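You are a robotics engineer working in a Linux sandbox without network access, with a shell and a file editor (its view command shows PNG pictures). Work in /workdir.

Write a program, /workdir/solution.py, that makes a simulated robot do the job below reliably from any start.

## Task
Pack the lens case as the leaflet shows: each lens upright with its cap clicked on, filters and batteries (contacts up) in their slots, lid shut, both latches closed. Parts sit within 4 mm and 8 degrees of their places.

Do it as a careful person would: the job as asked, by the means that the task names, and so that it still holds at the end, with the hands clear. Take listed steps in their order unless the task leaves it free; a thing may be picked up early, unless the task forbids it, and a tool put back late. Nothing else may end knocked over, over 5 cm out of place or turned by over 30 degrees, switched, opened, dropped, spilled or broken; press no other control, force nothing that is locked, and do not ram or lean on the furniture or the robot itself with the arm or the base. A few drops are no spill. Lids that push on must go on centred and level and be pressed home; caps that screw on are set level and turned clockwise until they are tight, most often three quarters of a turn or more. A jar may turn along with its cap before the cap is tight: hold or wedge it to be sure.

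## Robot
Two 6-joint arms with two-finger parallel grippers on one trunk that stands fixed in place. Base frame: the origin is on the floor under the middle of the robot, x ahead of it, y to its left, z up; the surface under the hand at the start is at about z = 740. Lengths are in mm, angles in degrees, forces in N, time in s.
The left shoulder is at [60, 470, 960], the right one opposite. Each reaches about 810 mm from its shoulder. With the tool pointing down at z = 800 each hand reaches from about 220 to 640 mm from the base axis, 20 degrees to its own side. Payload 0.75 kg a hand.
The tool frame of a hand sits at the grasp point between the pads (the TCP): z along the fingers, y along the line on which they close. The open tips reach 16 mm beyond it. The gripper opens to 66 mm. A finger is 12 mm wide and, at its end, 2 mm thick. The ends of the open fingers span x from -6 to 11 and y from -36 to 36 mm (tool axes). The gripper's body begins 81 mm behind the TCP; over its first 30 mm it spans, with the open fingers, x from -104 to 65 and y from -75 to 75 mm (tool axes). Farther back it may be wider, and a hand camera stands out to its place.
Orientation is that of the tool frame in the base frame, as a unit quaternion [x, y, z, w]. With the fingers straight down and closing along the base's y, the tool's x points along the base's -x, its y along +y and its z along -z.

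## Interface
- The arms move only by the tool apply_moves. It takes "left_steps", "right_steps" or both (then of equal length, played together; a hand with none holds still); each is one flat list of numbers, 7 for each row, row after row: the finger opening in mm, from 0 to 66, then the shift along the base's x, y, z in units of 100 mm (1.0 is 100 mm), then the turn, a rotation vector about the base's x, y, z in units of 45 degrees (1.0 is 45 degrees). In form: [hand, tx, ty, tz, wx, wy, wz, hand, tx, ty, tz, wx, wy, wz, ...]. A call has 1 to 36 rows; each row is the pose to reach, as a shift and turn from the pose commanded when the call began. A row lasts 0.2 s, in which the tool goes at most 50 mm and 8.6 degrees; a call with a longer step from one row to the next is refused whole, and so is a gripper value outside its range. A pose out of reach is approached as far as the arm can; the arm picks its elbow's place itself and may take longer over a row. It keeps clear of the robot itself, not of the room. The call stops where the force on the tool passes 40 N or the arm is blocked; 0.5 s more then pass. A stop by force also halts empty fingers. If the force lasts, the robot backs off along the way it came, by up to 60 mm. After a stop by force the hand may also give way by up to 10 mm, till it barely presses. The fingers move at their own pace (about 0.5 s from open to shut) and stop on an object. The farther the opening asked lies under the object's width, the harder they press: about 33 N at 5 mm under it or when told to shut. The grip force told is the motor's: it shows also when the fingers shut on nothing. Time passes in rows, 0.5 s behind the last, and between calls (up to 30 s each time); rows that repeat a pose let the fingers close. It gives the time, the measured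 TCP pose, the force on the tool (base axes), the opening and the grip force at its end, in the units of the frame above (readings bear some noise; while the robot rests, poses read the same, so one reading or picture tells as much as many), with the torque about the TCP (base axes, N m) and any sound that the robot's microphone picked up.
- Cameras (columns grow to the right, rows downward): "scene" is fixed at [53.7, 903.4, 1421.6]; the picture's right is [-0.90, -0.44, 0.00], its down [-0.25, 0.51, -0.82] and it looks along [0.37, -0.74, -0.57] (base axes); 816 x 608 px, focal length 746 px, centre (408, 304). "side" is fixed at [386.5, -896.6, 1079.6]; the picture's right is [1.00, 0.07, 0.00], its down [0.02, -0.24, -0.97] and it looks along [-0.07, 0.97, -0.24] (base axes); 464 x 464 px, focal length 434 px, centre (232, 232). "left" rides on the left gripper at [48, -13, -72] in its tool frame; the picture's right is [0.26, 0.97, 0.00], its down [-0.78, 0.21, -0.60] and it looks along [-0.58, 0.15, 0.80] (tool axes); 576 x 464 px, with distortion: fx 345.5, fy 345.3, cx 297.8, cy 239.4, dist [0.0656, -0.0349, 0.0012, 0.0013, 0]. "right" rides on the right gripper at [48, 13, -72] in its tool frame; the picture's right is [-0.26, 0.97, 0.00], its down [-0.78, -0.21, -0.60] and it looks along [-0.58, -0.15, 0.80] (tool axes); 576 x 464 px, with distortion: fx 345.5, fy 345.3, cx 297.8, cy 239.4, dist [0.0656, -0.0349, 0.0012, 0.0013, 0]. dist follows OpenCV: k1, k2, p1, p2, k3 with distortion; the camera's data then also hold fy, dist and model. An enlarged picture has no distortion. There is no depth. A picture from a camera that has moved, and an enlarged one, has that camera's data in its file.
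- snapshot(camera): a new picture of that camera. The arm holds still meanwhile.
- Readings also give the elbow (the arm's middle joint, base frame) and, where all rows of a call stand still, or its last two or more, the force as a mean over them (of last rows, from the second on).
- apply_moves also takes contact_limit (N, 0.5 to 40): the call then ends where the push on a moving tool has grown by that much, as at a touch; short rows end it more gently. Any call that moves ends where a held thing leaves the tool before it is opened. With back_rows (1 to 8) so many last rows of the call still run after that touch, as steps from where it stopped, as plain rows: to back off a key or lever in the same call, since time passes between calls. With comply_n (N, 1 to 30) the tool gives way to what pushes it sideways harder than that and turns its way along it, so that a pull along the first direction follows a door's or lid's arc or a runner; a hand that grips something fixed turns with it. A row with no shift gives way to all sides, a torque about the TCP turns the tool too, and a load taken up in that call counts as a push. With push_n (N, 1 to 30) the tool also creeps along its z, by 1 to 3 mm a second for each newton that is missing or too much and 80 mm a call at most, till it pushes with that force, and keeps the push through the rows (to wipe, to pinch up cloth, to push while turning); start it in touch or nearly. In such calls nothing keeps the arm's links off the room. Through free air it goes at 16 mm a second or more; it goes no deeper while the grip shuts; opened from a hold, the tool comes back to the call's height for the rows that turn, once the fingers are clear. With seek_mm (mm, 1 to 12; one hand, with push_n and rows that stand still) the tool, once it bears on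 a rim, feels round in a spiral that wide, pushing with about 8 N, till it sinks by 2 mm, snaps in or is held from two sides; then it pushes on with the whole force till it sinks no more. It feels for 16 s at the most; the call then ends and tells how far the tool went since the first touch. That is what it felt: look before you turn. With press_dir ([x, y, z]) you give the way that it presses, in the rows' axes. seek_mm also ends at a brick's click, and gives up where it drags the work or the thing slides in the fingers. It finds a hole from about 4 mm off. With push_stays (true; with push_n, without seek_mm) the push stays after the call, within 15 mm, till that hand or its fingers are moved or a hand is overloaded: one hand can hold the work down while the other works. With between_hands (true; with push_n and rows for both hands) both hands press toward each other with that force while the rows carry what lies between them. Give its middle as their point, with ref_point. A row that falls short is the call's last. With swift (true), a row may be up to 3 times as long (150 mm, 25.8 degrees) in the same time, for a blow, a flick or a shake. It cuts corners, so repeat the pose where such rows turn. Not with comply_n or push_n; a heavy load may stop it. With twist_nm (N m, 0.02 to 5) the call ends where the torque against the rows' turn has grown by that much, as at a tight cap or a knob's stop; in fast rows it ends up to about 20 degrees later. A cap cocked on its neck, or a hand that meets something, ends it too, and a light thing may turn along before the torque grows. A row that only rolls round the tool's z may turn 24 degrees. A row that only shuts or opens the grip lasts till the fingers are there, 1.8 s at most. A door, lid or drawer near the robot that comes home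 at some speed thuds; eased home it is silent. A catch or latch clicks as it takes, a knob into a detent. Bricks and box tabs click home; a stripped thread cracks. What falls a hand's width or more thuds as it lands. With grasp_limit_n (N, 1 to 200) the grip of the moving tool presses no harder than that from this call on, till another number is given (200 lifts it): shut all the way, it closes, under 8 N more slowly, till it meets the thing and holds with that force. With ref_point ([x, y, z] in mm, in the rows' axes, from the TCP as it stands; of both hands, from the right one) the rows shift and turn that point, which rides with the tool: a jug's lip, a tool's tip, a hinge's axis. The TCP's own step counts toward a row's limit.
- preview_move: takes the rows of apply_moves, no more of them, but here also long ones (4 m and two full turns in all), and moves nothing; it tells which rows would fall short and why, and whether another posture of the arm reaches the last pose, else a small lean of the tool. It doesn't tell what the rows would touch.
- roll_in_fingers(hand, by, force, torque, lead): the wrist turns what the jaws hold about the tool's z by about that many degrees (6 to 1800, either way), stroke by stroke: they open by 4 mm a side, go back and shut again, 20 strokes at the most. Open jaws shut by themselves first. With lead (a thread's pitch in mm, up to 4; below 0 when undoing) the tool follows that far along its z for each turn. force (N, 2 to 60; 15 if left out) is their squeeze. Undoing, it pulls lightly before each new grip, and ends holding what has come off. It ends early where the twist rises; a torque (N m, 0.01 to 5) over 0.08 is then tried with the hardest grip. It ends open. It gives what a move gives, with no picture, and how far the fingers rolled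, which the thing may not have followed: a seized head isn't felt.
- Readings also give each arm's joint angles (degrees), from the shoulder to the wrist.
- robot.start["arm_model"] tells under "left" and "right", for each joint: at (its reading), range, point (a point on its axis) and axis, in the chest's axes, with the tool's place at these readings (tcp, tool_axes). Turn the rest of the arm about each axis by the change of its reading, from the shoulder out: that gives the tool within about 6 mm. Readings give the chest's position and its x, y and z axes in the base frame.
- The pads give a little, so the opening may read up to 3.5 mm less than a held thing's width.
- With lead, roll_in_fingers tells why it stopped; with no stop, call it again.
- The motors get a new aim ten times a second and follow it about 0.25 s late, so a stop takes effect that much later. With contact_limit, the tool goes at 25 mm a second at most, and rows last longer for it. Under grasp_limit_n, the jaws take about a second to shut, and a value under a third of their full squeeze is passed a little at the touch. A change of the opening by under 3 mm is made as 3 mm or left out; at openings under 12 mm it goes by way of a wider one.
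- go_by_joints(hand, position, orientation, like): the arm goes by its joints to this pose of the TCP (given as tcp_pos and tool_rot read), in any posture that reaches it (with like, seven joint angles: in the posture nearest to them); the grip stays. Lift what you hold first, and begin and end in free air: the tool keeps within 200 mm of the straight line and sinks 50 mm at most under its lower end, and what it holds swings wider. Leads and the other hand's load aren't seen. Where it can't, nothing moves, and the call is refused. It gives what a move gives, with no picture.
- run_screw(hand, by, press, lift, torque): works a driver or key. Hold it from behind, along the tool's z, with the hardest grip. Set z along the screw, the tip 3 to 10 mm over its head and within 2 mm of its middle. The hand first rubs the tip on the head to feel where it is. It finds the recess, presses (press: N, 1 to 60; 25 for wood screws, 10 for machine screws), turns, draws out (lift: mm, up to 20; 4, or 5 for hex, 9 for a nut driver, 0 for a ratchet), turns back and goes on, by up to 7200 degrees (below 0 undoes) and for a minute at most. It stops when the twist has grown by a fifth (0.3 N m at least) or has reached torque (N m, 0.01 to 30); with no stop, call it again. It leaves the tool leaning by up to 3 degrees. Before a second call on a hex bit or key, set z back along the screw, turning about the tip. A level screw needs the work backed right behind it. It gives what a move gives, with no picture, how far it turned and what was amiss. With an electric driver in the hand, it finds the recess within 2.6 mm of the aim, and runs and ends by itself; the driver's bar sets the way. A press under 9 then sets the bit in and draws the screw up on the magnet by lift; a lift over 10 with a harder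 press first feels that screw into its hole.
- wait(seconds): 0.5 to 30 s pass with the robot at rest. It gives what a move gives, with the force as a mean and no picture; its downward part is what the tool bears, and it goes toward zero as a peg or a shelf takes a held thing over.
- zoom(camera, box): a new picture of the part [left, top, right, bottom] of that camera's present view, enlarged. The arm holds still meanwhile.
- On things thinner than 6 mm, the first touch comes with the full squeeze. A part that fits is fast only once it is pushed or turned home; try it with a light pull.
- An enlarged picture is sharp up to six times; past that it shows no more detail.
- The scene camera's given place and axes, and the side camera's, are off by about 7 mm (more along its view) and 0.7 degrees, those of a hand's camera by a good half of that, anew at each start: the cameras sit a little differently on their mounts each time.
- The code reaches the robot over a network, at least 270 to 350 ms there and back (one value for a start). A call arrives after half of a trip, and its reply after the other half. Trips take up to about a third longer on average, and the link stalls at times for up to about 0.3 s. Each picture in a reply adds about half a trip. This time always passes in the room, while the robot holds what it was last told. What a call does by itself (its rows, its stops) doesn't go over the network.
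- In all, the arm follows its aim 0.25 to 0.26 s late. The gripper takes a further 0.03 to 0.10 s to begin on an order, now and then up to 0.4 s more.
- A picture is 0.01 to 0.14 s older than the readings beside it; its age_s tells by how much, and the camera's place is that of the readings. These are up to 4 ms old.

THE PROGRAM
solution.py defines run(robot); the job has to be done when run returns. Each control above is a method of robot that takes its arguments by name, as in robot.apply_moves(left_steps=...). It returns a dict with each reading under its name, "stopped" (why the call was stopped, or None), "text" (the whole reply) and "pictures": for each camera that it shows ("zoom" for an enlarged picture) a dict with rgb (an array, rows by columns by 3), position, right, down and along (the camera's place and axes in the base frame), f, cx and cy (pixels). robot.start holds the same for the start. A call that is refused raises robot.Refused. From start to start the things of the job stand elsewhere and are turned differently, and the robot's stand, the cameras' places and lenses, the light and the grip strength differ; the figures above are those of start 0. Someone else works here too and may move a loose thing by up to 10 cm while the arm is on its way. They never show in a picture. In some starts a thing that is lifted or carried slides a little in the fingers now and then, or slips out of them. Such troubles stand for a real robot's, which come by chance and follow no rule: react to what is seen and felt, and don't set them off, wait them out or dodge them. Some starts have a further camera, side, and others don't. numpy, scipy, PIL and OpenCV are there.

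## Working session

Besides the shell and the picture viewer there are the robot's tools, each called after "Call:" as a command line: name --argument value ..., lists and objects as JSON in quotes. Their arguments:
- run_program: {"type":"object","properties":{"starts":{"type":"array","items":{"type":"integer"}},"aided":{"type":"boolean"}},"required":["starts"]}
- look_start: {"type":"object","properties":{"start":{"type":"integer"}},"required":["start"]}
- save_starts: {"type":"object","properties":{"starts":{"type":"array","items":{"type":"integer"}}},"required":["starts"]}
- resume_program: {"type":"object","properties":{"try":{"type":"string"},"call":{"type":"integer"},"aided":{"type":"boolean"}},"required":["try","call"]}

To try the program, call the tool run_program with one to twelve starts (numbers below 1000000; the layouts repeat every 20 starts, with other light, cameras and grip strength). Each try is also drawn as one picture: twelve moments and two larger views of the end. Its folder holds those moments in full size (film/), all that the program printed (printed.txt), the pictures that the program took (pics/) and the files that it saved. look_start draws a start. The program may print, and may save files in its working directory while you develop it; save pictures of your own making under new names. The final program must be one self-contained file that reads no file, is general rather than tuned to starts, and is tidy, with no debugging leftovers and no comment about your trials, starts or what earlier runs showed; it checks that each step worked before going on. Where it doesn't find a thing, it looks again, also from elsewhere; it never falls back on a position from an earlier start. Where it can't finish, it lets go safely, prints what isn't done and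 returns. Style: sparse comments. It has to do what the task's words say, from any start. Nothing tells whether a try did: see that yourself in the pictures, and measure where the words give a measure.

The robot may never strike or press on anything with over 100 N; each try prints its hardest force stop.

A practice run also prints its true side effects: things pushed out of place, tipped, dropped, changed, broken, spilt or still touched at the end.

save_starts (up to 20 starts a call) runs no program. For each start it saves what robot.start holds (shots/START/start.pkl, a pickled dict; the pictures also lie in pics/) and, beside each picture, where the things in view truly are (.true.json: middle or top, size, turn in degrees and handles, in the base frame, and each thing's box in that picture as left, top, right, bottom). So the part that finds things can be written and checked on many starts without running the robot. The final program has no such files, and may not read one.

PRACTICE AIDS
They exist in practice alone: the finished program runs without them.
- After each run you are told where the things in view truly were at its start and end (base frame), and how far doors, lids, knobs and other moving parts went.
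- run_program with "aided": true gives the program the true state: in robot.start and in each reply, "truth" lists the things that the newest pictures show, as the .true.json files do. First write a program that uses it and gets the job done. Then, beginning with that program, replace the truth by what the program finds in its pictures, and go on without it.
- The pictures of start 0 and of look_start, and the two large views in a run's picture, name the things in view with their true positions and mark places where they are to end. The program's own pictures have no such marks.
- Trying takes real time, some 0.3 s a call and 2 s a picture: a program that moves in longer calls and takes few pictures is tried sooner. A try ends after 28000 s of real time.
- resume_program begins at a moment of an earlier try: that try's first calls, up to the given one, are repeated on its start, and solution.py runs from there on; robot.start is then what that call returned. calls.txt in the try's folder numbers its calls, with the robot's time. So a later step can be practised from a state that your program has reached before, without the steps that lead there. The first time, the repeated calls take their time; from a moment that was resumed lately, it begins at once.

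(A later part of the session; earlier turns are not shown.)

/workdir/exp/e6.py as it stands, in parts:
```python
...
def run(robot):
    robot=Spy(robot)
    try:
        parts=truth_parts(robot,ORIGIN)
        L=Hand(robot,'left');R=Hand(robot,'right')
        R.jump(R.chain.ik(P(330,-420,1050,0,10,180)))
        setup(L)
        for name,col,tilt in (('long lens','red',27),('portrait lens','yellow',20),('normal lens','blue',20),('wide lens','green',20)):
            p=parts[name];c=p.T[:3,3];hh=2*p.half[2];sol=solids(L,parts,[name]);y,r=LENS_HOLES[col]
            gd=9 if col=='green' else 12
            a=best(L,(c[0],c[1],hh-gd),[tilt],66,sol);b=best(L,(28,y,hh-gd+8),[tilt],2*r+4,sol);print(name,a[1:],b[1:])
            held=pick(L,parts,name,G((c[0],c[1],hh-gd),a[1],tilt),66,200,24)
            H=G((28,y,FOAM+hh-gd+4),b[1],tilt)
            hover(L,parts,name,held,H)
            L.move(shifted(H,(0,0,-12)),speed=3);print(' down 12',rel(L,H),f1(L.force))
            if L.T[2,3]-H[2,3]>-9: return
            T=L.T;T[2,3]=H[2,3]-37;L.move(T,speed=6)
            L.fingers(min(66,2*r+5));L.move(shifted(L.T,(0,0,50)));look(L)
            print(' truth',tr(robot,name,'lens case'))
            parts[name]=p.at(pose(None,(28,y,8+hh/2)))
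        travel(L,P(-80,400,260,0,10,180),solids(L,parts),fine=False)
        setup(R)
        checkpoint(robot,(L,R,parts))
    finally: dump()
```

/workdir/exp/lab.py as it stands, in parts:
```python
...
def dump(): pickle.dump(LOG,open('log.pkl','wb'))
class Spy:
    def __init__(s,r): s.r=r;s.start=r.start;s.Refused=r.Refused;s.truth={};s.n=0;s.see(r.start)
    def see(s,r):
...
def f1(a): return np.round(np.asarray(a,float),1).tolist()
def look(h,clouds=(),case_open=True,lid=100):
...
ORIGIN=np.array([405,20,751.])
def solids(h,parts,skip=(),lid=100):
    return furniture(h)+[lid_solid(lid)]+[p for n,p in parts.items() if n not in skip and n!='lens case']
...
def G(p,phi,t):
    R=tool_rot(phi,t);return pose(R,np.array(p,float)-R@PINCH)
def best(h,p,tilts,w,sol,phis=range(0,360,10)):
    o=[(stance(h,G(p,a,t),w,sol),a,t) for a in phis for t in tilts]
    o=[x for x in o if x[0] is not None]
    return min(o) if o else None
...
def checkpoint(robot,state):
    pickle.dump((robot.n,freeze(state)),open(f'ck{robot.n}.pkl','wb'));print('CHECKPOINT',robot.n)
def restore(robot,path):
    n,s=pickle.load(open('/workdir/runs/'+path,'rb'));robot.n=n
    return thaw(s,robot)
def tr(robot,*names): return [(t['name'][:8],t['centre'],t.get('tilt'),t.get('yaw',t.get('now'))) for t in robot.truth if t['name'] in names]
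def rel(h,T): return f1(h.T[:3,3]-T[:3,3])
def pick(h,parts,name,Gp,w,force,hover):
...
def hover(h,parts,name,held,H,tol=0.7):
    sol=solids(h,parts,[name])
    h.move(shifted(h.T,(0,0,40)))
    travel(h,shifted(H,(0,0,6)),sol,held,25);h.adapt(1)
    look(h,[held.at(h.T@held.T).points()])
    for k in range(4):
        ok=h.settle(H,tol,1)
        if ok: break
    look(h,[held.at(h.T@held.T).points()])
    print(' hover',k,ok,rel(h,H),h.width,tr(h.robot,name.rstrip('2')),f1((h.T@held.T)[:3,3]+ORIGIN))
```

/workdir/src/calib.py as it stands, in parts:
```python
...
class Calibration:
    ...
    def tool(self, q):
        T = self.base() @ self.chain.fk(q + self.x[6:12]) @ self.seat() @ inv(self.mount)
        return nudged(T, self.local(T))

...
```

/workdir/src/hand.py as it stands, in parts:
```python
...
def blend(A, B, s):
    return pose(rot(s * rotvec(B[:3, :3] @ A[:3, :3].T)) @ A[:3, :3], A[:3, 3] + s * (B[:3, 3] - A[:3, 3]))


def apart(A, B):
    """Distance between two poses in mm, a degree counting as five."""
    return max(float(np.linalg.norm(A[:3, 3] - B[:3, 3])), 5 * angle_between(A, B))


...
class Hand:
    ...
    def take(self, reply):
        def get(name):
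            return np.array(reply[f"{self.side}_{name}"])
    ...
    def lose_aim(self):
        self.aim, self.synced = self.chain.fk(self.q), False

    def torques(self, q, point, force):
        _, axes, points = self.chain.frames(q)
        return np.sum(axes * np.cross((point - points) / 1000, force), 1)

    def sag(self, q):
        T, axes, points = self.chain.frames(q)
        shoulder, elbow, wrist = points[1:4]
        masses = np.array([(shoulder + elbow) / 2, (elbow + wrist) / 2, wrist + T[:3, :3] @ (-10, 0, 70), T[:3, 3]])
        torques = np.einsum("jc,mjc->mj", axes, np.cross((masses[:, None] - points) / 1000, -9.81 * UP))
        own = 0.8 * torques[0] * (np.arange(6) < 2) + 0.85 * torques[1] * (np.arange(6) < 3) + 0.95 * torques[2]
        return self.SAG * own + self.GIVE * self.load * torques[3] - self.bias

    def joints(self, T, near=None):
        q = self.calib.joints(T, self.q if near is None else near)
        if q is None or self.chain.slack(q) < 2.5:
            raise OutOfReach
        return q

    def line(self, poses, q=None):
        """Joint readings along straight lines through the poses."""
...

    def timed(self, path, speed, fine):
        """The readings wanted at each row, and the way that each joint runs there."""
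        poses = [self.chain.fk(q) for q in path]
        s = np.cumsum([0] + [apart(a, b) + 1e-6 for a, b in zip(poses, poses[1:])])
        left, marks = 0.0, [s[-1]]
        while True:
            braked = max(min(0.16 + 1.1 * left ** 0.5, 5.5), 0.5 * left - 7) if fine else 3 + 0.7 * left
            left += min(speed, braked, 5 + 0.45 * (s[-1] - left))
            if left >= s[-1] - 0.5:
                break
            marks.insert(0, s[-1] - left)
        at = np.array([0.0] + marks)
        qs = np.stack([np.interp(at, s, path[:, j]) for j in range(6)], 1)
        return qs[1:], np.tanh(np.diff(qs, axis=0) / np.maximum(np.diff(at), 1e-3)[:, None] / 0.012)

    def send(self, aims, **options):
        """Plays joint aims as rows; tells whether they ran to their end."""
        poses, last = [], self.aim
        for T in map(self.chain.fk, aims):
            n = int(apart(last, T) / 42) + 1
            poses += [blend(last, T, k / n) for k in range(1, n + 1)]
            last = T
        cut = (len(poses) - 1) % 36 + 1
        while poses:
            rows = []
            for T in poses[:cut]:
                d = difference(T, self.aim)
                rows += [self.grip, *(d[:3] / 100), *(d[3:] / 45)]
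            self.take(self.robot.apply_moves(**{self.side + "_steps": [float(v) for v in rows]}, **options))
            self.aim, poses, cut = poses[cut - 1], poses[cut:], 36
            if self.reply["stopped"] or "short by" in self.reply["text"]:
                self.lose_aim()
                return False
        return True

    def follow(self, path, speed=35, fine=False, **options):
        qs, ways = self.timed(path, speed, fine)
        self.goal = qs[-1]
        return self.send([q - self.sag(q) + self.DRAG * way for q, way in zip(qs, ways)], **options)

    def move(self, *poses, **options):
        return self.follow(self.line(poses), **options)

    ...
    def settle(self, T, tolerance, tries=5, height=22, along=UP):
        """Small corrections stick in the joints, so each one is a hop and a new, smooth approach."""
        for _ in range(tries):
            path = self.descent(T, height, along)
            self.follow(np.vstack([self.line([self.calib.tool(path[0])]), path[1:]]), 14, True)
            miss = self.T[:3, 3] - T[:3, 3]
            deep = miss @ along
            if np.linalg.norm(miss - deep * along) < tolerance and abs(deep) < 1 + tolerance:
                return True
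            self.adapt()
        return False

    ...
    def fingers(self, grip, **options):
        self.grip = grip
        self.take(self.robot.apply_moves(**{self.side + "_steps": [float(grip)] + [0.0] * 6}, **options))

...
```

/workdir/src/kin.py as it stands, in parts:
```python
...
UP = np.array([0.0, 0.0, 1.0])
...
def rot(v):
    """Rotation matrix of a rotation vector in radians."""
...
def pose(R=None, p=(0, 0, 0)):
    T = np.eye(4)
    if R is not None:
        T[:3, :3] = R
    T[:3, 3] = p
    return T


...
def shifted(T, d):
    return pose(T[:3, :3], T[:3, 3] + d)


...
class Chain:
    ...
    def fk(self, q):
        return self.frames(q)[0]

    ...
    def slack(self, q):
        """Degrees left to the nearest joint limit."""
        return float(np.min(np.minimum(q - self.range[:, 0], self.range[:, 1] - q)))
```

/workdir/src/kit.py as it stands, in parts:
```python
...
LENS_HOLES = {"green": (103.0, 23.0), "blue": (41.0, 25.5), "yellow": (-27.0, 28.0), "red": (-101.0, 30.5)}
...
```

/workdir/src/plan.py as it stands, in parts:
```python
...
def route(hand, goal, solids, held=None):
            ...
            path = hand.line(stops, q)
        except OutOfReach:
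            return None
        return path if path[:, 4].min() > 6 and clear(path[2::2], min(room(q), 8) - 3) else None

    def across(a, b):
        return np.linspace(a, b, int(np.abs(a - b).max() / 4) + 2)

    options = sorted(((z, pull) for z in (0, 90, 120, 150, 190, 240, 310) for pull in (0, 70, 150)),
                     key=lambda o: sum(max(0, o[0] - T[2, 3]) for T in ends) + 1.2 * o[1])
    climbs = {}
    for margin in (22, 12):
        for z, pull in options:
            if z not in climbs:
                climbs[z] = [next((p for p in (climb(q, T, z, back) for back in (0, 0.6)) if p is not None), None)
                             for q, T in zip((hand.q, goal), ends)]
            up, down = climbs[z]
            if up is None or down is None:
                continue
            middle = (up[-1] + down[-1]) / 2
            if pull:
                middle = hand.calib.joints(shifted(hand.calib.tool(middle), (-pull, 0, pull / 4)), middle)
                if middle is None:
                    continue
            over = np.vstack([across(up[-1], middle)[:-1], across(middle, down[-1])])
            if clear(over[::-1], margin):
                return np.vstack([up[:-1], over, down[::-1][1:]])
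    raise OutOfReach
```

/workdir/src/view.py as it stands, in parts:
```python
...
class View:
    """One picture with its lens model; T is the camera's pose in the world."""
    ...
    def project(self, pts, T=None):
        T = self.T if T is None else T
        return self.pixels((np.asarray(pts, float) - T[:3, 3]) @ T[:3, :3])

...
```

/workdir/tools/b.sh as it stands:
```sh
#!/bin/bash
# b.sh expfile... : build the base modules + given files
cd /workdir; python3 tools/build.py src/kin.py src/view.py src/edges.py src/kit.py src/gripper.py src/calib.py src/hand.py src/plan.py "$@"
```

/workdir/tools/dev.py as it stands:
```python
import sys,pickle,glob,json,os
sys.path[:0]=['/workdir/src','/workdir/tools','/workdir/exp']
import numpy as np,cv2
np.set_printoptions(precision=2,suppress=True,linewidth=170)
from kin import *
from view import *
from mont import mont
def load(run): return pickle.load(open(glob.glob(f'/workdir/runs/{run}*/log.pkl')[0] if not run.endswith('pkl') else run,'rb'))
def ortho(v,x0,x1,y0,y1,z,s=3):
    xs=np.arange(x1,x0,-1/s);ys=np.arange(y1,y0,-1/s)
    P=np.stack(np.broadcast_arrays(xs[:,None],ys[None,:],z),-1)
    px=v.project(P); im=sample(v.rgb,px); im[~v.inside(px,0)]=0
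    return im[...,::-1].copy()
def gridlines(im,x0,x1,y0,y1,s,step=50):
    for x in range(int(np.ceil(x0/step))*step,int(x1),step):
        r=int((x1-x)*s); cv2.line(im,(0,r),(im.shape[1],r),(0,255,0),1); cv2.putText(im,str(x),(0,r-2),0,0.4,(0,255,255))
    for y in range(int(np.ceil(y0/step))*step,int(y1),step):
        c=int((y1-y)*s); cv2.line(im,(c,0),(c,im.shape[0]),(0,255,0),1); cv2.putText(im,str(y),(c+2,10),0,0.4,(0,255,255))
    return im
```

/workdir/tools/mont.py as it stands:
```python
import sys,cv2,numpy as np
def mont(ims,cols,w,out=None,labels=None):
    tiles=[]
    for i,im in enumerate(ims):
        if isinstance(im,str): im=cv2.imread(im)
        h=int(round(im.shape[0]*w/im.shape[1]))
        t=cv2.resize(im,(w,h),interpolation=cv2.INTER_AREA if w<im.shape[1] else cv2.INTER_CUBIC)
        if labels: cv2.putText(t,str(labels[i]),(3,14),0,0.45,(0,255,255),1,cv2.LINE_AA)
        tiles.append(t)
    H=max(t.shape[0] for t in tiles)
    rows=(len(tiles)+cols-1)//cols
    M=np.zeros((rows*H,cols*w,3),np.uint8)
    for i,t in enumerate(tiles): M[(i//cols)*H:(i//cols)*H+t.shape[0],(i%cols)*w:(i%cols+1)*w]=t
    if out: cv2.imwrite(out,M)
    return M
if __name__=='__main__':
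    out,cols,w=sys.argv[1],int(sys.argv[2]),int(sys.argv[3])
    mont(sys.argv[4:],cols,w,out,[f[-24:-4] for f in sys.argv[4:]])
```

Call:
run_program --starts '[0]' --aided true

```text
start 0: the program ran to its end; ended at 77 s after 27 calls; force stops 0; side effects: cs lens3 is still touched; picture: runs/010_start0/film.png
truly, at the start (base frame, mm): wide lens middle [431.0, 207.0, 776.0], turned 0.0 degrees; normal lens middle [518.0, 407.0, 779.0], turned 146.0 degrees; portrait lens middle [525.0, 245.0, 782.0], turned -90.0 degrees; long lens middle [284.0, 255.0, 785.0], turned -52.0 degrees; amber filter middle [330.0, -245.0, 778.0], turned -90.0 degrees; daylight filter middle [330.0, -295.0, 778.0], turned -90.0 degrees; dense filter middle [330.0, -195.0, 778.0], turned -90.0 degrees; camera battery middle [379.0, 277.0, 779.0], turned 100.0 degrees; camera battery middle [393.0, 346.0, 779.0], turned 111.0 degrees; wide lens cap middle [341.0, -344.0, 756.0], turned 3.0 degrees; normal lens cap middle [580.0, -304.0, 753.0], turned -13.0 degrees; portrait lens cap middle [477.0, -200.0, 756.0], turned -156.0 degrees; long lens cap middle [430.0, -300.0, 756.0], turned -90.0 degrees; left case latch middle [287.0, 105.0, 780.0], turned to 75.0 degrees (shut 0.0, open 75.0); lens case lid middle [552.0, 20.0, 882.0], turned to 100.0 degrees (shut 0.0, open 100.0); lens case middle [399.0, 20.0, 773.0], turned -90.0 degrees
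truly, at the end (base frame, mm): wide lens middle [431.0, 207.0, 776.0], turned 0.0 degrees; normal lens middle [518.0, 407.0, 779.0], turned 146.0 degrees; portrait lens middle [525.0, 245.0, 782.0], turned -90.0 degrees; long lens middle [436.0, -82.0, 824.0], turned 129.0 degrees; amber filter middle [330.0, -245.0, 778.0], turned -90.0 degrees; daylight filter middle [330.0, -295.0, 778.0], turned -90.0 degrees; dense filter middle [330.0, -195.0, 778.0], turned -90.0 degrees; camera battery middle [379.0, 277.0, 779.0], turned 100.0 degrees; camera battery middle [393.0, 346.0, 779.0], turned 111.0 degrees; wide lens cap middle [341.0, -344.0, 756.0], turned 3.0 degrees; normal lens cap middle [580.0, -304.0, 753.0], turned -13.0 degrees; portrait lens cap middle [477.0, -200.0, 756.0], turned -156.0 degrees; long lens cap middle [430.0, -300.0, 756.0], turned -90.0 degrees; lens case middle [399.0, 20.0, 773.0], turned -90.0 degrees; work board middle [425.0, 20.0, 752.0], turned -90.0 degrees; lens case lid middle [552.0, 20.0, 882.0], turned to 100.0 degrees (shut 0.0, open 100.0)
truly, parts that move: left case latch turns from 0 (shut) to 75 (open) degrees: 75 at the start, 75 to 75 on the way, 75 at the end; lens case lid turns from 0 (shut) to 100 (open) degrees: 100 at the start, 100 to 100 on the way, 100 at the end; right case latch turns from 0 (shut) to 75 (open) degrees: 75 at the start, 75 to 75 on the way, 75 at the end
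long lens (140, 27) (320, 27)
 pick long lens True [-0.2, 1.0, 0.3] shut 57.5 32.7 [-0.7, 0.5, 0.1] [2.2, -2.7, 6.5]
 hover 3 False [3.2, 2.2, -0.1] 57.5 [('long len', [436.0, -79.0, 828.0], 4, 129.0)] [436.1, -77.8, 828.6]
 down 12 [2.0, -0.2, -4.4] [2.3, -3.2, 5.8]
```

```bash
cd /workdir; python3 - <<'E'
exec(open('tools/dev.py').read())
L=load('010')
for e in L:
    if e['kind']=='note': print('   view',e['n'],round(e['score']),e['d'])
    elif 'left_joint angles' in e['r'] and e['n']>15: print(e['n'],e['kind'],len(e['kw'].get('left_steps',[]))//7,e['r']['left_joint angles'],e['r']['left_tcp_pos'],e['r']['left_force'],[(t['centre'],t['tilt']) for t in e['r'].get('truth',[]) if t['name']=='long lens'])
E
```

```text
   view 4 394 [-6.49  1.51 -2.41 -0.27 -1.46 -0.13]
   view 7 314 [ 3.29  2.98  2.59 -1.33 -1.45  0.69]
   view 10 236 [-1.92  0.39 -1.03 -0.23  0.07 -0.  ]
   view 13 131 [1.05 0.08 0.44 0.05 0.07 0.06]
16 apply_moves 1 [42.2, 28.2, 0.0, 104.3, 1.1, 76.7, 4.6] [292.7, 253.5, 819.2] [2.2, -2.7, 6.5] [([284.0, 255.0, 785.0], 1)]
   view 17 90 [ 0.23 -0.23  0.13 -0.01  0.06  0.04]
18 apply_moves 5 [42.1, 23.7, 0.0, 103.0, 1.0, 82.6, 4.5] [293.3, 254.4, 857.4] [-0.5, -0.2, -6.7] [([285.0, 256.0, 823.0], 1)]
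19 apply_moves 9 [44.7, 22.1, 0.0, 86.1, -0.9, 92.1, -23.8] [334.7, 202.2, 934.5] [-5.7, 5.1, -3.0] [([328.0, 199.0, 901.0], 13)]
20 apply_moves 36 [58.0, 54.4, 0.0, 44.1, -9.4, 58.4, -155.8] [429.5, -69.7, 860.4] [-0.7, -0.4, -0.4] [([433.0, -80.0, 831.0], 4)]
   view 21 153 [-0.16  0.06 -0.21  0.01 -0.04 -0.01]
22 apply_moves 13 [57.9, 54.7, 0.0, 44.6, -9.8, 57.4, -155.0] [431.6, -69.6, 855.7] [2.3, -3.3, -1.1] [([435.0, -80.0, 826.0], 4)]
23 apply_moves 13 [58.0, 54.6, 0.0, 44.1, -9.4, 57.8, -155.4] [430.8, -71.4, 858.4] [1.7, -2.9, 0.2] [([434.0, -82.0, 829.0], 4)]
24 apply_moves 13 [58.1, 54.9, 0.0, 43.9, -9.7, 57.6, -155.1] [431.3, -72.1, 857.8] [0.8, -1.1, 0.5] [([435.0, -83.0, 828.0], 4)]
25 apply_moves 13 [57.7, 54.5, 0.0, 44.5, -9.5, 57.7, -155.2] [433.2, -68.3, 857.4] [0.7, 0.2, 0.7] [([436.0, -79.0, 828.0], 4)]
   view 26 147 [ 0.03 -0.07  0.18 -0.   -0.02 -0.  ]
27 apply_moves 5 [58.0, 54.5, 0.0, 45.7, -10.4, 55.5, -154.4] [433.2, -70.8, 852.8] [2.3, -3.2, 5.8] [([436.0, -82.0, 824.0], 5)]
```

```bash
cd /workdir; cat > exp/e7.py <<'E'
from lab import *
def run(robot):
    robot=Spy(robot)
    def show(r): print(r['time_s'],r['left_tcp_pos'],r['left_force'],r['left_grip_width'],tr(robot,'long lens','lens case'))
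    show(robot.start)
    show(robot.apply_moves(left_steps=[0.]*7*3,push_n=6,seek_mm=5,press_dir=[0,0,-1]))
    show(robot.apply_moves(left_steps=[0.]*7*3))
    show(robot.apply_moves(left_steps=[0,0,0,.1,0,0,0]*3))
E
tools/b.sh exp/lab.py exp/e7.py
```

```text
(no output)
```

Call:
resume_program --try "010_start0" --call 27 --aided true

```text
start 0: the program ran to its end; ended at 92 s after 3 calls; force stops 0; side effects: cs lens3 is still touched; picture: runs/011_start0/film.png
truly, at the start (base frame, mm): wide lens middle [431.0, 207.0, 776.0], turned 0.0 degrees; normal lens middle [518.0, 407.0, 779.0], turned 146.0 degrees; portrait lens middle [525.0, 245.0, 782.0], turned -90.0 degrees; long lens middle [284.0, 255.0, 785.0], turned -52.0 degrees; amber filter middle [330.0, -245.0, 778.0], turned -90.0 degrees; daylight filter middle [330.0, -295.0, 778.0], turned -90.0 degrees; dense filter middle [330.0, -195.0, 778.0], turned -90.0 degrees; camera battery middle [379.0, 277.0, 779.0], turned 100.0 degrees; camera battery middle [393.0, 346.0, 779.0], turned 111.0 degrees; wide lens cap middle [341.0, -344.0, 756.0], turned 3.0 degrees; normal lens cap middle [580.0, -304.0, 753.0], turned -13.0 degrees; portrait lens cap middle [477.0, -200.0, 756.0], turned -156.0 degrees; long lens cap middle [430.0, -300.0, 756.0], turned -90.0 degrees; left case latch middle [287.0, 105.0, 780.0], turned to 75.0 degrees (shut 0.0, open 75.0); lens case lid middle [552.0, 20.0, 882.0], turned to 100.0 degrees (shut 0.0, open 100.0); lens case middle [399.0, 20.0, 773.0], turned -90.0 degrees
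truly, at the end (base frame, mm): wide lens middle [431.0, 207.0, 776.0], turned 0.0 degrees; normal lens middle [518.0, 407.0, 779.0], turned 146.0 degrees; portrait lens middle [525.0, 245.0, 782.0], turned -90.0 degrees; long lens middle [432.0, -79.0, 796.0], turned 127.0 degrees; amber filter middle [330.0, -245.0, 778.0], turned -90.0 degrees; daylight filter middle [330.0, -295.0, 778.0], turned -90.0 degrees; dense filter middle [330.0, -195.0, 778.0], turned -90.0 degrees; camera battery middle [379.0, 277.0, 779.0], turned 100.0 degrees; camera battery middle [393.0, 346.0, 779.0], turned 111.0 degrees; wide lens cap middle [341.0, -344.0, 756.0], turned 3.0 degrees; normal lens cap middle [580.0, -304.0, 753.0], turned -13.0 degrees; portrait lens cap middle [477.0, -200.0, 756.0], turned -156.0 degrees; long lens cap middle [430.0, -300.0, 756.0], turned -90.0 degrees; lens case middle [399.0, 20.0, 773.0], turned -90.0 degrees; work board middle [425.0, 20.0, 752.0], turned -90.0 degrees; right case latch middle [287.0, -65.0, 780.0], turned to 75.0 degrees (shut 0.0, open 75.0)
truly, parts that move: left case latch turns from 0 (shut) to 75 (open) degrees: 75 at the start, 75 to 75 on the way, 75 at the end; lens case lid turns from 0 (shut) to 100 (open) degrees: 100 at the start, 100 to 100 on the way, 100 at the end; right case latch turns from 0 (shut) to 75 (open) degrees: 75 at the start, 75 to 75 on the way, 75 at the end
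76.5 [433.2, -70.9, 852.9] [1.9, -2.6, 6.2] 57.5 [('long len', [436.0, -82.0, 824.0], 5, 129.0), ('lens cas', [399.0, 20.0, 773.0], 0, -90.0)]
   !! 1 apply_moves stopped in row 3 (left hand): it sank and bears again, or is held from two sides; the commanded pose is now the measured one the left tool went since the first touch: [-3.0, 3.7, -28.5] | stopped in row 3 (left hand): it sank and bears again, or is held from two sides; the commanded pose is now the measured one
88.9 [429.9, -67.5, 824.0] [0.9, -1.9, 0.5] 57.5 [('long len', [433.0, -79.0, 796.0], 6, 127.0), ('lens cas', [399.0, 20.0, 773.0], 0, -90.0)]
90.3 [429.9, -67.5, 824.1] [0.7, -2.2, -0.3] 57.5 [('long len', [433.0, -79.0, 796.0], 6, 127.0), ('lens cas', [399.0, 20.0, 773.0], 0, -90.0)]
91.7 [429.5, -67.2, 824.2] [4.7, -5.9, -6.2] 57.5 [('long len', [432.0, -79.0, 796.0], 6, 127.0), ('lens cas', [399.0, 20.0, 773.0], 0, -90.0)]
```

```bash
cd /workdir
python3 - <<'E'
s=open('src/hand.py').read()
a=s.index('    def timed(');b=s.index('    def send(')
s=s[:a]+'''    def timed(self, path, speed=35, fine=False, push=None):
        """Joint aims, one for each row, that take the readings along a path; fine ones end very gently."""
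        poses = [self.chain.fk(q) for q in path]
        s = np.cumsum([0] + [apart(a, b) + 1e-6 for a, b in zip(poses, poses[1:])])
        left, marks = 0.0, [s[-1]]
        while True:
            braked = max(min(0.16 + 1.1 * left ** 0.5, 5.5), 0.5 * left - 7) if fine else 3 + 0.7 * left
            left += min(speed, braked, 5 + 0.45 * (s[-1] - left))
            if left >= s[-1] - 0.5:
                break
            marks.insert(0, s[-1] - left)
        at = np.array([0.0] + marks)
        qs = np.stack([np.interp(at, s, path[:, j]) for j in range(6)], 1)
        ways = np.tanh(np.diff(qs, axis=0) / np.maximum(np.diff(at), 1e-3)[:, None] / 0.012)
        self.goal = qs[-1]
        return [q - self.sag(q) + self.DRAG * way for q, way in zip(qs[1:], ways)]

'''+s[b:]
s=s.replace('''        qs, ways = self.timed(path, speed, fine)
        self.goal = qs[-1]
        return self.send([q - self.sag(q) + self.DRAG * way for q, way in zip(qs, ways)], **options)
''','''        return self.send(self.timed(path, speed, fine), **options)
''')
s=s.replace('''            self.follow(np.vstack([self.line([self.calib.tool(path[0])]), path[1:]]), 14, True)
''','''            up = self.timed(self.line([self.calib.tool(path[0])]), 14)
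            self.send(up + up[-1:] + self.timed(path, 14, True))
''')
open('src/hand.py','w').write(s)
s=open('src/plan.py').read()
s=s.replace('''            over = np.vstack([across(up[-1], middle)[:-1], across(middle, down[-1])])
''','''            over = level(np.vstack([across(up[-1], middle)[:-1], across(middle, down[-1])]))
''')
s=s.replace('''    options = sorted(''','''    def level(path):
        """The same way with the tool turning about the vertical, as far as the arm can."""
        if held is None:
            return path
        poses = [hand.calib.tool(q) for q in path]
        yaw = np.unwrap([np.arctan2(T[1, 1], T[0, 1]) for T in poses])
        first, last = (pose(rot(-yaw[k] * UP) @ poses[k][:3, :3]) for k in (0, -1))
        for share in (1.0, 0.6):
            better = [hand.calib.joints(blend(T, pose(rot(a * UP) @ blend(first, last, s)[:3, :3], T[:3, 3]), share), q)
                      for T, q, a, s in zip(poses, path, yaw, np.linspace(0, 1, len(path)))]
            if all(q is not None and q[4] > 10 and hand.chain.slack(q) > 3 for q in better):
                return np.array(better)
        return path

    options = sorted(''')
open('src/plan.py','w').write(s)
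s=open('exp/lab.py').read()
s=s.replace('''        ok=h.settle(H,tol,1)
''','''        ok=h.settle(H,tol,1);print('   settle',rel(h,H),(h.q-h.goal).round(2))
''')
s+='''def enter(h,H,gap,depth,seek=5,push=6):
    h.move(shifted(H,(0,0,-gap-7)),speed=3);print(' down',rel(h,H),f1(h.force))
    if h.T[2,3]-H[2,3]>-gap-4:
        h.take(h.robot.apply_moves(**{h.side+'_steps':[0.]*7*3},push_n=push,seek_mm=seek,press_dir=[0,0,-1]));print(' seek',rel(h,H),f1(h.force));h.lose_aim()
    if h.T[2,3]-H[2,3]>-gap-4: return False
    T=h.T;T[2,3]=H[2,3]-gap-depth;h.move(T,speed=6);print(' home',rel(h,H),f1(h.force))
    return True
'''
open('exp/lab.py','w').write(s)
s=open('exp/e6.py').read()
a=s.index("            L.move(shifted(H,(0,0,-12))");b=s.index("            L.fingers(min")
s=s[:a]+"            if not enter(L,H,6,33): return\n"+s[b:]
s=s.replace('FOAM+hh-gd+4','FOAM+hh-gd+6')
open('exp/e6.py','w').write(s)
E
tools/b.sh exp/lab.py exp/e6.py
```

```text
(no output)
```

Call:
run_program --starts '[0]' --aided true

```text
start 0: the program ran to its end; ended at 301 s after 104 calls; force stops 0; side effects: none; picture: runs/012_start0/film.png
truly, at the start (base frame, mm): wide lens middle [431.0, 207.0, 776.0], turned 0.0 degrees; normal lens middle [518.0, 407.0, 779.0], turned 146.0 degrees; portrait lens middle [525.0, 245.0, 782.0], turned -90.0 degrees; long lens middle [284.0, 255.0, 785.0], turned -52.0 degrees; amber filter middle [330.0, -245.0, 778.0], turned -90.0 degrees; daylight filter middle [330.0, -295.0, 778.0], turned -90.0 degrees; dense filter middle [330.0, -195.0, 778.0], turned -90.0 degrees; camera battery middle [379.0, 277.0, 779.0], turned 100.0 degrees; camera battery middle [393.0, 346.0, 779.0], turned 111.0 degrees; wide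 lens cap middle [341.0, -344.0, 756.0], turned 3.0 degrees; normal lens cap middle [580.0, -304.0, 753.0], turned -13.0 degrees; portrait lens cap middle [477.0, -200.0, 756.0], turned -156.0 degrees; long lens cap middle [430.0, -300.0, 756.0], turned -90.0 degrees; left case latch middle [287.0, 105.0, 780.0], turned to 75.0 degrees (shut 0.0, open 75.0); lens case lid middle [552.0, 20.0, 882.0], turned to 100.0 degrees (shut 0.0, open 100.0); lens case middle [399.0, 20.0, 773.0], turned -90.0 degrees
truly, at the end (base frame, mm): wide lens middle [435.0, 122.0, 784.0], turned 72.0 degrees; normal lens middle [435.0, 61.0, 787.0], turned 16.0 degrees; portrait lens middle [434.0, -7.0, 790.0], turned -80.0 degrees; long lens middle [434.0, -83.0, 793.0], turned 128.0 degrees; amber filter middle [330.0, -245.0, 778.0], turned -90.0 degrees; daylight filter middle [330.0, -295.0, 778.0], turned -90.0 degrees; dense filter middle [330.0, -195.0, 778.0], turned -90.0 degrees; camera battery middle [379.0, 277.0, 779.0], turned 100.0 degrees; camera battery middle [393.0, 346.0, 779.0], turned 111.0 degrees; wide lens cap middle [341.0, -344.0, 756.0], turned 3.0 degrees; normal lens cap middle [580.0, -304.0, 753.0], turned -13.0 degrees; portrait lens cap middle [477.0, -200.0, 756.0], turned -156.0 degrees; long lens cap middle [430.0, -300.0, 756.0], turned -90.0 degrees; right case latch middle [287.0, -65.0, 780.0], turned to 75.0 degrees (shut 0.0, open 75.0); lens case middle [399.0, 20.0, 773.0], turned -90.0 degrees; lens case lid middle [552.0, 20.0, 882.0], turned to 100.0 degrees (shut 0.0, open 100.0)
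truly, parts that move: left case latch turns from 0 (shut) to 75 (open) degrees: 75 at the start, 75 to 75 on the way, 75 at the end; lens case lid turns from 0 (shut) to 100 (open) degrees: 100 at the start, 100 to 100 on the way, 100 at the end; right case latch turns from 0 (shut) to 75 (open) degrees: 75 at the start, 75 to 75 on the way, 75 at the end
, [434.0, -80.0, 829.0], 2, 128.0)] [434.3, -79.0, 829.5]
 down [0.4, -0.9, -7.9] [1.4, -3.0, 8.1]
   !! 26 apply_moves stopped in row 3 (left hand): it sank and bears again, or is held from two sides; the commanded pose is now the measured one the left tool went since the first touch: [1.1, -0.9, -29.6] | stopped in row 3 (left hand): it sank and bears again, or is held from two sides; the commanded pose is now the measured one
 seek [1.6, -1.8, -37.4] [0.1, 0.6, 2.2]
 home [1.5, -1.9, -37.3] [-2.0, 1.9, -3.6]
 truth [('long len', [434.0, -82.0, 793.0], 0, 128.0), ('lens cas', [399.0, 20.0, 773.0], 0, -90.0)]
portrait lens (320, 20) (330, 20)
 pick portrait lens True [0.2, -0.7, 0.1] shut 52.9 32.7 [0.0, -0.8, -0.1] [1.6, -2.4, 4.9]
   settle [-1.4, -1.1, 1.0] [ 0.23 -0.01 -0.18 -0.2   0.28  0.12]
   settle [-0.4, -0.2, 0.1] [ 0.03  0.16 -0.37  0.1   0.48  0.13]
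 hover 1 True [1.3, 0.1, -0.0] 52.9 [('portrait', [433.0, -6.0, 828.0], 0, -80.0)] [432.7, -6.1, 827.8]
 down [0.7, -0.9, -12.6] [0.6, -0.6, -0.3]
 home [0.5, -0.6, -38.0] [0.6, -1.7, 1.0]
 truth [('portrait', [433.0, -7.0, 790.0], 0, -80.0), ('lens cas', [399.0, 20.0, 773.0], 0, -90.0)]
normal lens (100, 20) (330, 20)
 pick normal lens True [-0.3, -0.4, -0.0] shut 48.1 33.0 [-0.3, 0.8, 0.3] [0.5, -0.1, 4.0]
   settle [0.6, -0.1, -0.6] [-0.06  0.16 -0.17  0.1   0.06 -0.1 ]
 hover 0 True [2.0, -0.0, -0.9] 48.1 [('normal l', [434.0, 62.0, 824.0], 0, 16.0)] [433.8, 62.6, 823.7]
 down [1.4, -0.6, -12.8] [1.4, -1.4, 1.7]
 home [1.3, -0.8, -37.7] [-1.9, 1.1, 4.2]
 truth [('normal l', [434.0, 61.0, 787.0], 0, 16.0), ('lens cas', [399.0, 20.0, 773.0], 0, -90.0)]
wide lens (260, 20) (330, 20)
 pick wide lens True [0.7, 0.3, 0.4] shut 42.9 32.3 [1.1, -0.1, 0.4] [-2.4, 1.8, 2.1]
   settle [-0.5, 0.1, 0.4] [-0.02 -0.12  0.13  0.21 -0.07 -0.12]
 hover 0 True [0.8, 0.4, 0.4] 42.4 [('wide len', [434.0, 123.0, 823.0], 4, 70.0)] [432.8, 121.8, 821.7]
 down [1.6, -1.2, -8.4] [-0.1, 0.1, 7.2]
   !! 89 apply_moves stopped in row 3 (left hand): it sank and bears again, or is held from two sides; the commanded pose is now the measured one the left tool went since the first touch: [-7.6, 3.4, -14.9] | stopped in row 3 (left hand): it sank and bears again, or is held from two sides; the commanded pose is now the measured one
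 seek [-6.0, 2.0, -23.3] [0.6, -1.8, 3.4]
 home [-3.8, 1.3, -29.1] [-3.3, 2.8, 5.6]
 truth [('wide len', [435.0, 122.0, 784.0], 0, 72.0), ('lens cas', [399.0, 20.0, 773.0], 0, -90.0)]
CHECKPOINT 104
```

```bash
cd /workdir; cat >> exp/lab.py <<'E'
def zoomat(h,cam,p,half=45):
    pic=h.robot.start0['pictures'][cam];v=View(pic);c=v.project(np.array(p)+ORIGIN)
    h.robot.zoom(camera=cam,box=[int(c[0]-half),int(c[1]-half),int(c[0]+half),int(c[1]+half)])
def press(h,T,F,rows=6,hold=2):
    q=h.joints(T);d=h.GIVE*h.torques(q,h.chain.fk(q)[:3,3],np.array(F,float))
    way=np.sign(d)
    return h.send([q-h.sag(q)+h.DRAG*way+d*min(1,(k+1)/rows) for k in range(rows+hold)])
E
sed -i 's/s.truth={};s.n=0;s.see(r.start)/s.truth={};s.n=0;s.see(r.start);s.start0=r.start if "arm_model" in r.start and "scene" in r.start.get("pictures",{}) else pickle.load(open("\/workdir\/shots\/0\/start.pkl","rb"))/' exp/lab.py
cat > exp/e8.py <<'E'
from lab import *
def run(robot):
    robot=Spy(robot)
    try:
        L,R,parts=restore(robot,'012_start0/ck104.pkl')
        for name,col,tilt in (('long lens cap','red',10),('portrait lens cap','yellow',15),('wide lens cap','green',34)):
            p=parts[name];c=p.T[:3,3];sol=solids(R,parts,[name]);y,r=LENS_HOLES[col]
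            top=8+2*parts[name[:-4]].half[2]
            zp=8.5
            a=best(R,(c[0],c[1],zp),[tilt],66,sol);b=best(R,(28,y,top+zp),[tilt],2*r+4,sol);print(name,a,b)
            if a is None or b is None: continue
            held=pick(R,parts,name,G((c[0],c[1],zp),a[1],tilt),66,200,20)
            H=G((28,y,top+zp+6),b[1],tilt)
            hover(R,parts,name,held,H)
            zoomat(R,'side',(28,y,top),30)
            R.move(shifted(H,(0,0,-7)),speed=3,fine=True);print(' down',rel(R,H),f1(R.force),tr(robot,name,name[:-4]))
            zoomat(R,'side',(28,y,top),30)
            T=R.T
            for F in (3,6,10,15,22):
                press(R,T,(0,0,-F),2,1);print('  press',F,rel(R,H),f1(R.force),tr(robot,name),'sound' in str(R.reply.keys()) and R.reply)
                if 'click' in R.reply['text']: break
            zoomat(R,'side',(28,y,top),30)
            press(R,R.T,(0,0,0),1,1);print('  eased',rel(R,H),f1(R.force))
            R.fingers(min(66,2*r+5));R.move(shifted(R.T,(0,0,40)));look(R)
            print(' truth',tr(robot,name,name[:-4],'lens case'))
            parts[name]=p.at(pose(None,(28,y,top+5.5)))
        checkpoint(robot,(L,R,parts))
    finally: dump()
E
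tools/b.sh exp/lab.py exp/e8.py
```

```text
(no output)
```

Call:
resume_program --try "012_start0" --call 104 --aided true

```text
start 0: the program ran to its end; ended at 500 s after 88 calls; force stops 0; side effects: none; picture: runs/013_start0/film.png
truly, at the start (base frame, mm): wide lens middle [431.0, 207.0, 776.0], turned 0.0 degrees; normal lens middle [518.0, 407.0, 779.0], turned 146.0 degrees; portrait lens middle [525.0, 245.0, 782.0], turned -90.0 degrees; long lens middle [284.0, 255.0, 785.0], turned -52.0 degrees; amber filter middle [330.0, -245.0, 778.0], turned -90.0 degrees; daylight filter middle [330.0, -295.0, 778.0], turned -90.0 degrees; dense filter middle [330.0, -195.0, 778.0], turned -90.0 degrees; camera battery middle [379.0, 277.0, 779.0], turned 100.0 degrees; camera battery middle [393.0, 346.0, 779.0], turned 111.0 degrees; wide lens cap middle [341.0, -344.0, 756.0], turned 3.0 degrees; normal lens cap middle [580.0, -304.0, 753.0], turned -13.0 degrees; portrait lens cap middle [477.0, -200.0, 756.0], turned -156.0 degrees; long lens cap middle [430.0, -300.0, 756.0], turned -90.0 degrees; left case latch middle [287.0, 105.0, 780.0], turned to 75.0 degrees (shut 0.0, open 75.0); lens case lid middle [552.0, 20.0, 882.0], turned to 100.0 degrees (shut 0.0, open 100.0); lens case middle [399.0, 20.0, 773.0], turned -90.0 degrees
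truly, at the end (base frame, mm): wide lens middle [433.0, 122.0, 784.0], turned 72.0 degrees; normal lens middle [434.0, 61.0, 787.0], turned 16.0 degrees; portrait lens middle [432.0, -6.0, 790.0], turned -80.0 degrees; long lens middle [434.0, -83.0, 793.0], turned 128.0 degrees; amber filter middle [330.0, -245.0, 778.0], turned -90.0 degrees; daylight filter middle [330.0, -295.0, 778.0], turned -90.0 degrees; dense filter middle [330.0, -195.0, 778.0], turned -90.0 degrees; camera battery middle [379.0, 277.0, 779.0], turned 100.0 degrees; camera battery middle [393.0, 346.0, 779.0], turned 111.0 degrees; wide lens cap middle [433.0, 122.0, 812.0], turned -49.0 degrees; normal lens cap middle [580.0, -304.0, 753.0], turned -13.0 degrees; portrait lens cap middle [433.0, -6.0, 825.0], turned 74.0 degrees; long lens cap middle [435.0, -78.0, 831.0], turned 94.0 degrees; lens case middle [399.0, 19.0, 773.0], turned -90.0 degrees; work board middle [425.0, 20.0, 752.0], turned -90.0 degrees; lens case lid middle [552.0, 19.0, 882.0], turned to 100.0 degrees (shut 0.0, open 100.0)
truly, parts that move: left case latch turns from 0 (shut) to 75 (open) degrees: 75 at the start, 75 to 75 on the way, 75 at the end; lens case lid turns from 0 (shut) to 100 (open) degrees: 100 at the start, 100 to 100 on the way, 100 at the end; right case latch turns from 0 (shut) to 75 (open) degrees: 75 at the start, 75 to 75 on the way, 75 at the end
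 -0.    0.2 ]
   settle [0.9, 0.2, 1.3] [-0.05  0.03 -0.3   0.    0.17 -0.01]
   settle [1.1, -0.4, 1.7] [-0.17 -0.14 -0.1   0.23  0.07 -0.41]
   settle [-1.1, -0.1, -1.8] [ 0.09 -0.    0.34 -0.04 -0.21  0.19]
 hover 3 False [-0.7, 2.5, -2.0] 52.1 [('portrait', [433.0, -5.0, 830.0], 1, 76.0)] [432.2, -4.1, 829.4]
 down [0.6, 0.7, -3.3] [3.3, 5.1, 0.7] [('portrait', [434.0, -7.0, 790.0], 0, -80.0), ('portrait', [435.0, -4.0, 828.0], 1, 76.0)]
  press 3 [0.5, 0.8, -5.7] [4.4, 5.8, 8.6] [('portrait', [434.0, -4.0, 826.0], 1, 76.0)] False
  press 6 [-0.2, -0.1, -5.3] [-2.1, -5.4, 8.5] [('portrait', [434.0, -5.0, 826.0], 2, 75.0)] False
  press 10 [-0.6, -0.0, -5.6] [-2.3, -4.3, 12.5] [('portrait', [433.0, -5.0, 826.0], 2, 75.0)] False
  press 15 [-0.7, -0.5, -5.7] [4.5, 1.8, 17.4] [('portrait', [433.0, -5.0, 826.0], 3, 74.0)] False
  press 22 [-0.6, -1.4, -6.4] [7.2, 3.4, 23.8] [('portrait', [433.0, -5.0, 825.0], 4, 74.0)] False
  eased [-1.0, -1.5, -6.9] [3.0, 5.3, 1.1]
 truth [('portrait', [433.0, -6.0, 790.0], 0, -80.0), ('portrait', [433.0, -6.0, 825.0], 0, 74.0), ('lens cas', [399.0, 20.0, 773.0], 0, -90.0)]
wide lens cap (np.float64(5.181269960376128), 100, 34) (np.float64(5.734783670447135), 50, 34)
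 pick wide lens cap True [-0.6, -0.5, 0.1] shut 42.1 33.0 [-0.1, -0.6, -0.0] [-2.7, -0.1, 1.1]
   settle [-0.9, -0.1, 2.3] [ 0.05 -0.4   0.36  0.04  0.01 -0.24]
   settle [0.6, 0.6, -0.8] [ 0.02  0.31 -0.42 -0.14  0.06  0.2 ]
   settle [-0.1, 0.0, -0.6] [ 0.03  0.29 -0.55 -0.06  0.53  0.2 ]
 hover 2 True [-0.9, 2.3, -0.6] 42.1 [('wide len', [432.0, 125.0, 820.0], 1, -48.0)] [432.3, 124.2, 819.2]
 down [2.2, 0.1, -1.4] [5.2, 7.7, -0.3] [('wide len', [434.0, 122.0, 784.0], 0, 71.0), ('wide len', [435.0, 125.0, 819.0], 0, -48.0)]
  press 3 [0.7, -1.9, -7.5] [-3.2, -6.2, 3.7] [('wide len', [433.0, 123.0, 813.0], 1, -48.0)] False
  press 6 [0.7, -2.0, -7.7] [3.4, 7.9, 6.2] [('wide len', [433.0, 123.0, 813.0], 1, -48.0)] False
  press 10 [0.6, -2.2, -7.9] [6.5, 9.5, 9.3] [('wide len', [433.0, 122.0, 812.0], 1, -48.0)] False
  press 15 [-0.0, -3.4, -8.0] [3.2, 3.7, 12.0] [('wide len', [432.0, 121.0, 812.0], 1, -48.0)] False
   !! 187 apply_moves None heard: snap
  press 22 [0.0, -3.8, -8.2] [13.0, 18.4, 18.0] [('wide len', [432.0, 121.0, 812.0], 2, -49.0)] False
  eased [-0.1, -4.3, -6.5] [1.2, 1.8, -0.4]
 truth [('wide len', [433.0, 122.0, 784.0], 0, 72.0), ('wide len', [433.0, 122.0, 812.0], 0, -49.0), ('lens cas', [399.0, 19.0, 773.0], 0, -90.0)]
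CHECKPOINT 192
```

```bash
cd /workdir; head -18 runs/013_start0/printed.txt | cut -c1-200; cd runs/013_start0/pics; ls *.png | tr '\n' ' '; python3 /workdir/tools/mont.py /workdir/tmp/m.png 3 330 $(ls *zoom*.png | head -9)
```

```text
long lens cap (np.float64(4.311990249959314), 200, 10) (np.float64(4.901538612892467), 20, 10)
 pick long lens cap True [0.0, -0.3, -0.2] shut 57.2 33.4 [-0.1, -0.4, -0.4] [0.0, 0.2, 2.8]
   settle [-0.5, 0.6, -0.3] [ 0.06  0.3  -0.52  0.11  0.63  0.24]
   settle [0.3, 0.6, -0.0] [ 0.03 -0.02  0.08 -0.06 -0.3   0.24]
 hover 1 True [0.4, 3.2, -0.1] 57.0 [('long len', [434.0, -78.0, 839.0], 0, 95.0)] [433.6, -78.1, 838.2]
 down [1.4, 0.5, -6.7] [1.7, 3.0, 4.9] [('long len', [434.0, -83.0, 793.0], 0, 128.0), ('long len', [435.0, -78.0, 832.0], 0, 95.0)]
  press 3 [1.8, 0.8, -6.8] [1.7, 2.5, 9.3] [('long len', [435.0, -78.0, 832.0], 1, 95.0)] False
  press 6 [1.7, 0.7, -6.9] [0.5, 0.1, 9.9] [('long len', [435.0, -78.0, 832.0], 1, 95.0)] False
  press 10 [1.6, 0.6, -7.0] [2.7, 2.1, 14.5] [('long len', [435.0, -78.0, 832.0], 1, 95.0)] False
  press 15 [1.4, 0.5, -7.1] [3.9, 2.9, 17.4] [('long len', [435.0, -78.0, 832.0], 2, 95.0)] False
  press 22 [0.9, 0.1, -7.0] [4.1, 3.0, 23.5] [('long len', [434.0, -78.0, 832.0], 2, 94.0)] False
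  eased [1.7, 0.8, -7.1] [4.8, 3.7, 2.3]
 truth [('long len', [434.0, -82.0, 793.0], 0, 128.0), ('long len', [435.0, -78.0, 831.0], 6, 94.0), ('lens cas', [399.0, 20.0, 773.0], 0, -90.0)]
portrait lens cap (np.float64(4.582315871735314), 130, 15) (np.float64(5.12009021466265), 0, 15)
 pick portrait lens cap True [0.6, -0.4, 1.1] shut 52.1 33.0 [1.1, -0.3, 0.8] [-3.3, -0.8, 4.3]
   settle [-1.5, 0.0, -2.3] [ 0.21  0.16  0.16 -0.26 -0.    0.2 ]
   settle [0.9, 0.2, 1.3] [-0.05  0.03 -0.3   0.    0.17 -0.01]
   settle [1.1, -0.4, 1.7] [-0.17 -0.14 -0.1   0.23  0.07 -0.41]
133_right.png 138_right.png 143_right.png 148_right.png 151_right.png 152_zoom.png 155_zoom.png 161_zoom.png 165_right.png 170_right.png 174_right.png 179_right.png 185_right.png 186_zoom.png 188_zoom.png 194_zoom.png 198_right.png 203_right.png 207_right.png 212_right.png 216_right.png 217_zoom.png 219_zoom.png 226_zoom.png 230_right.png 
```

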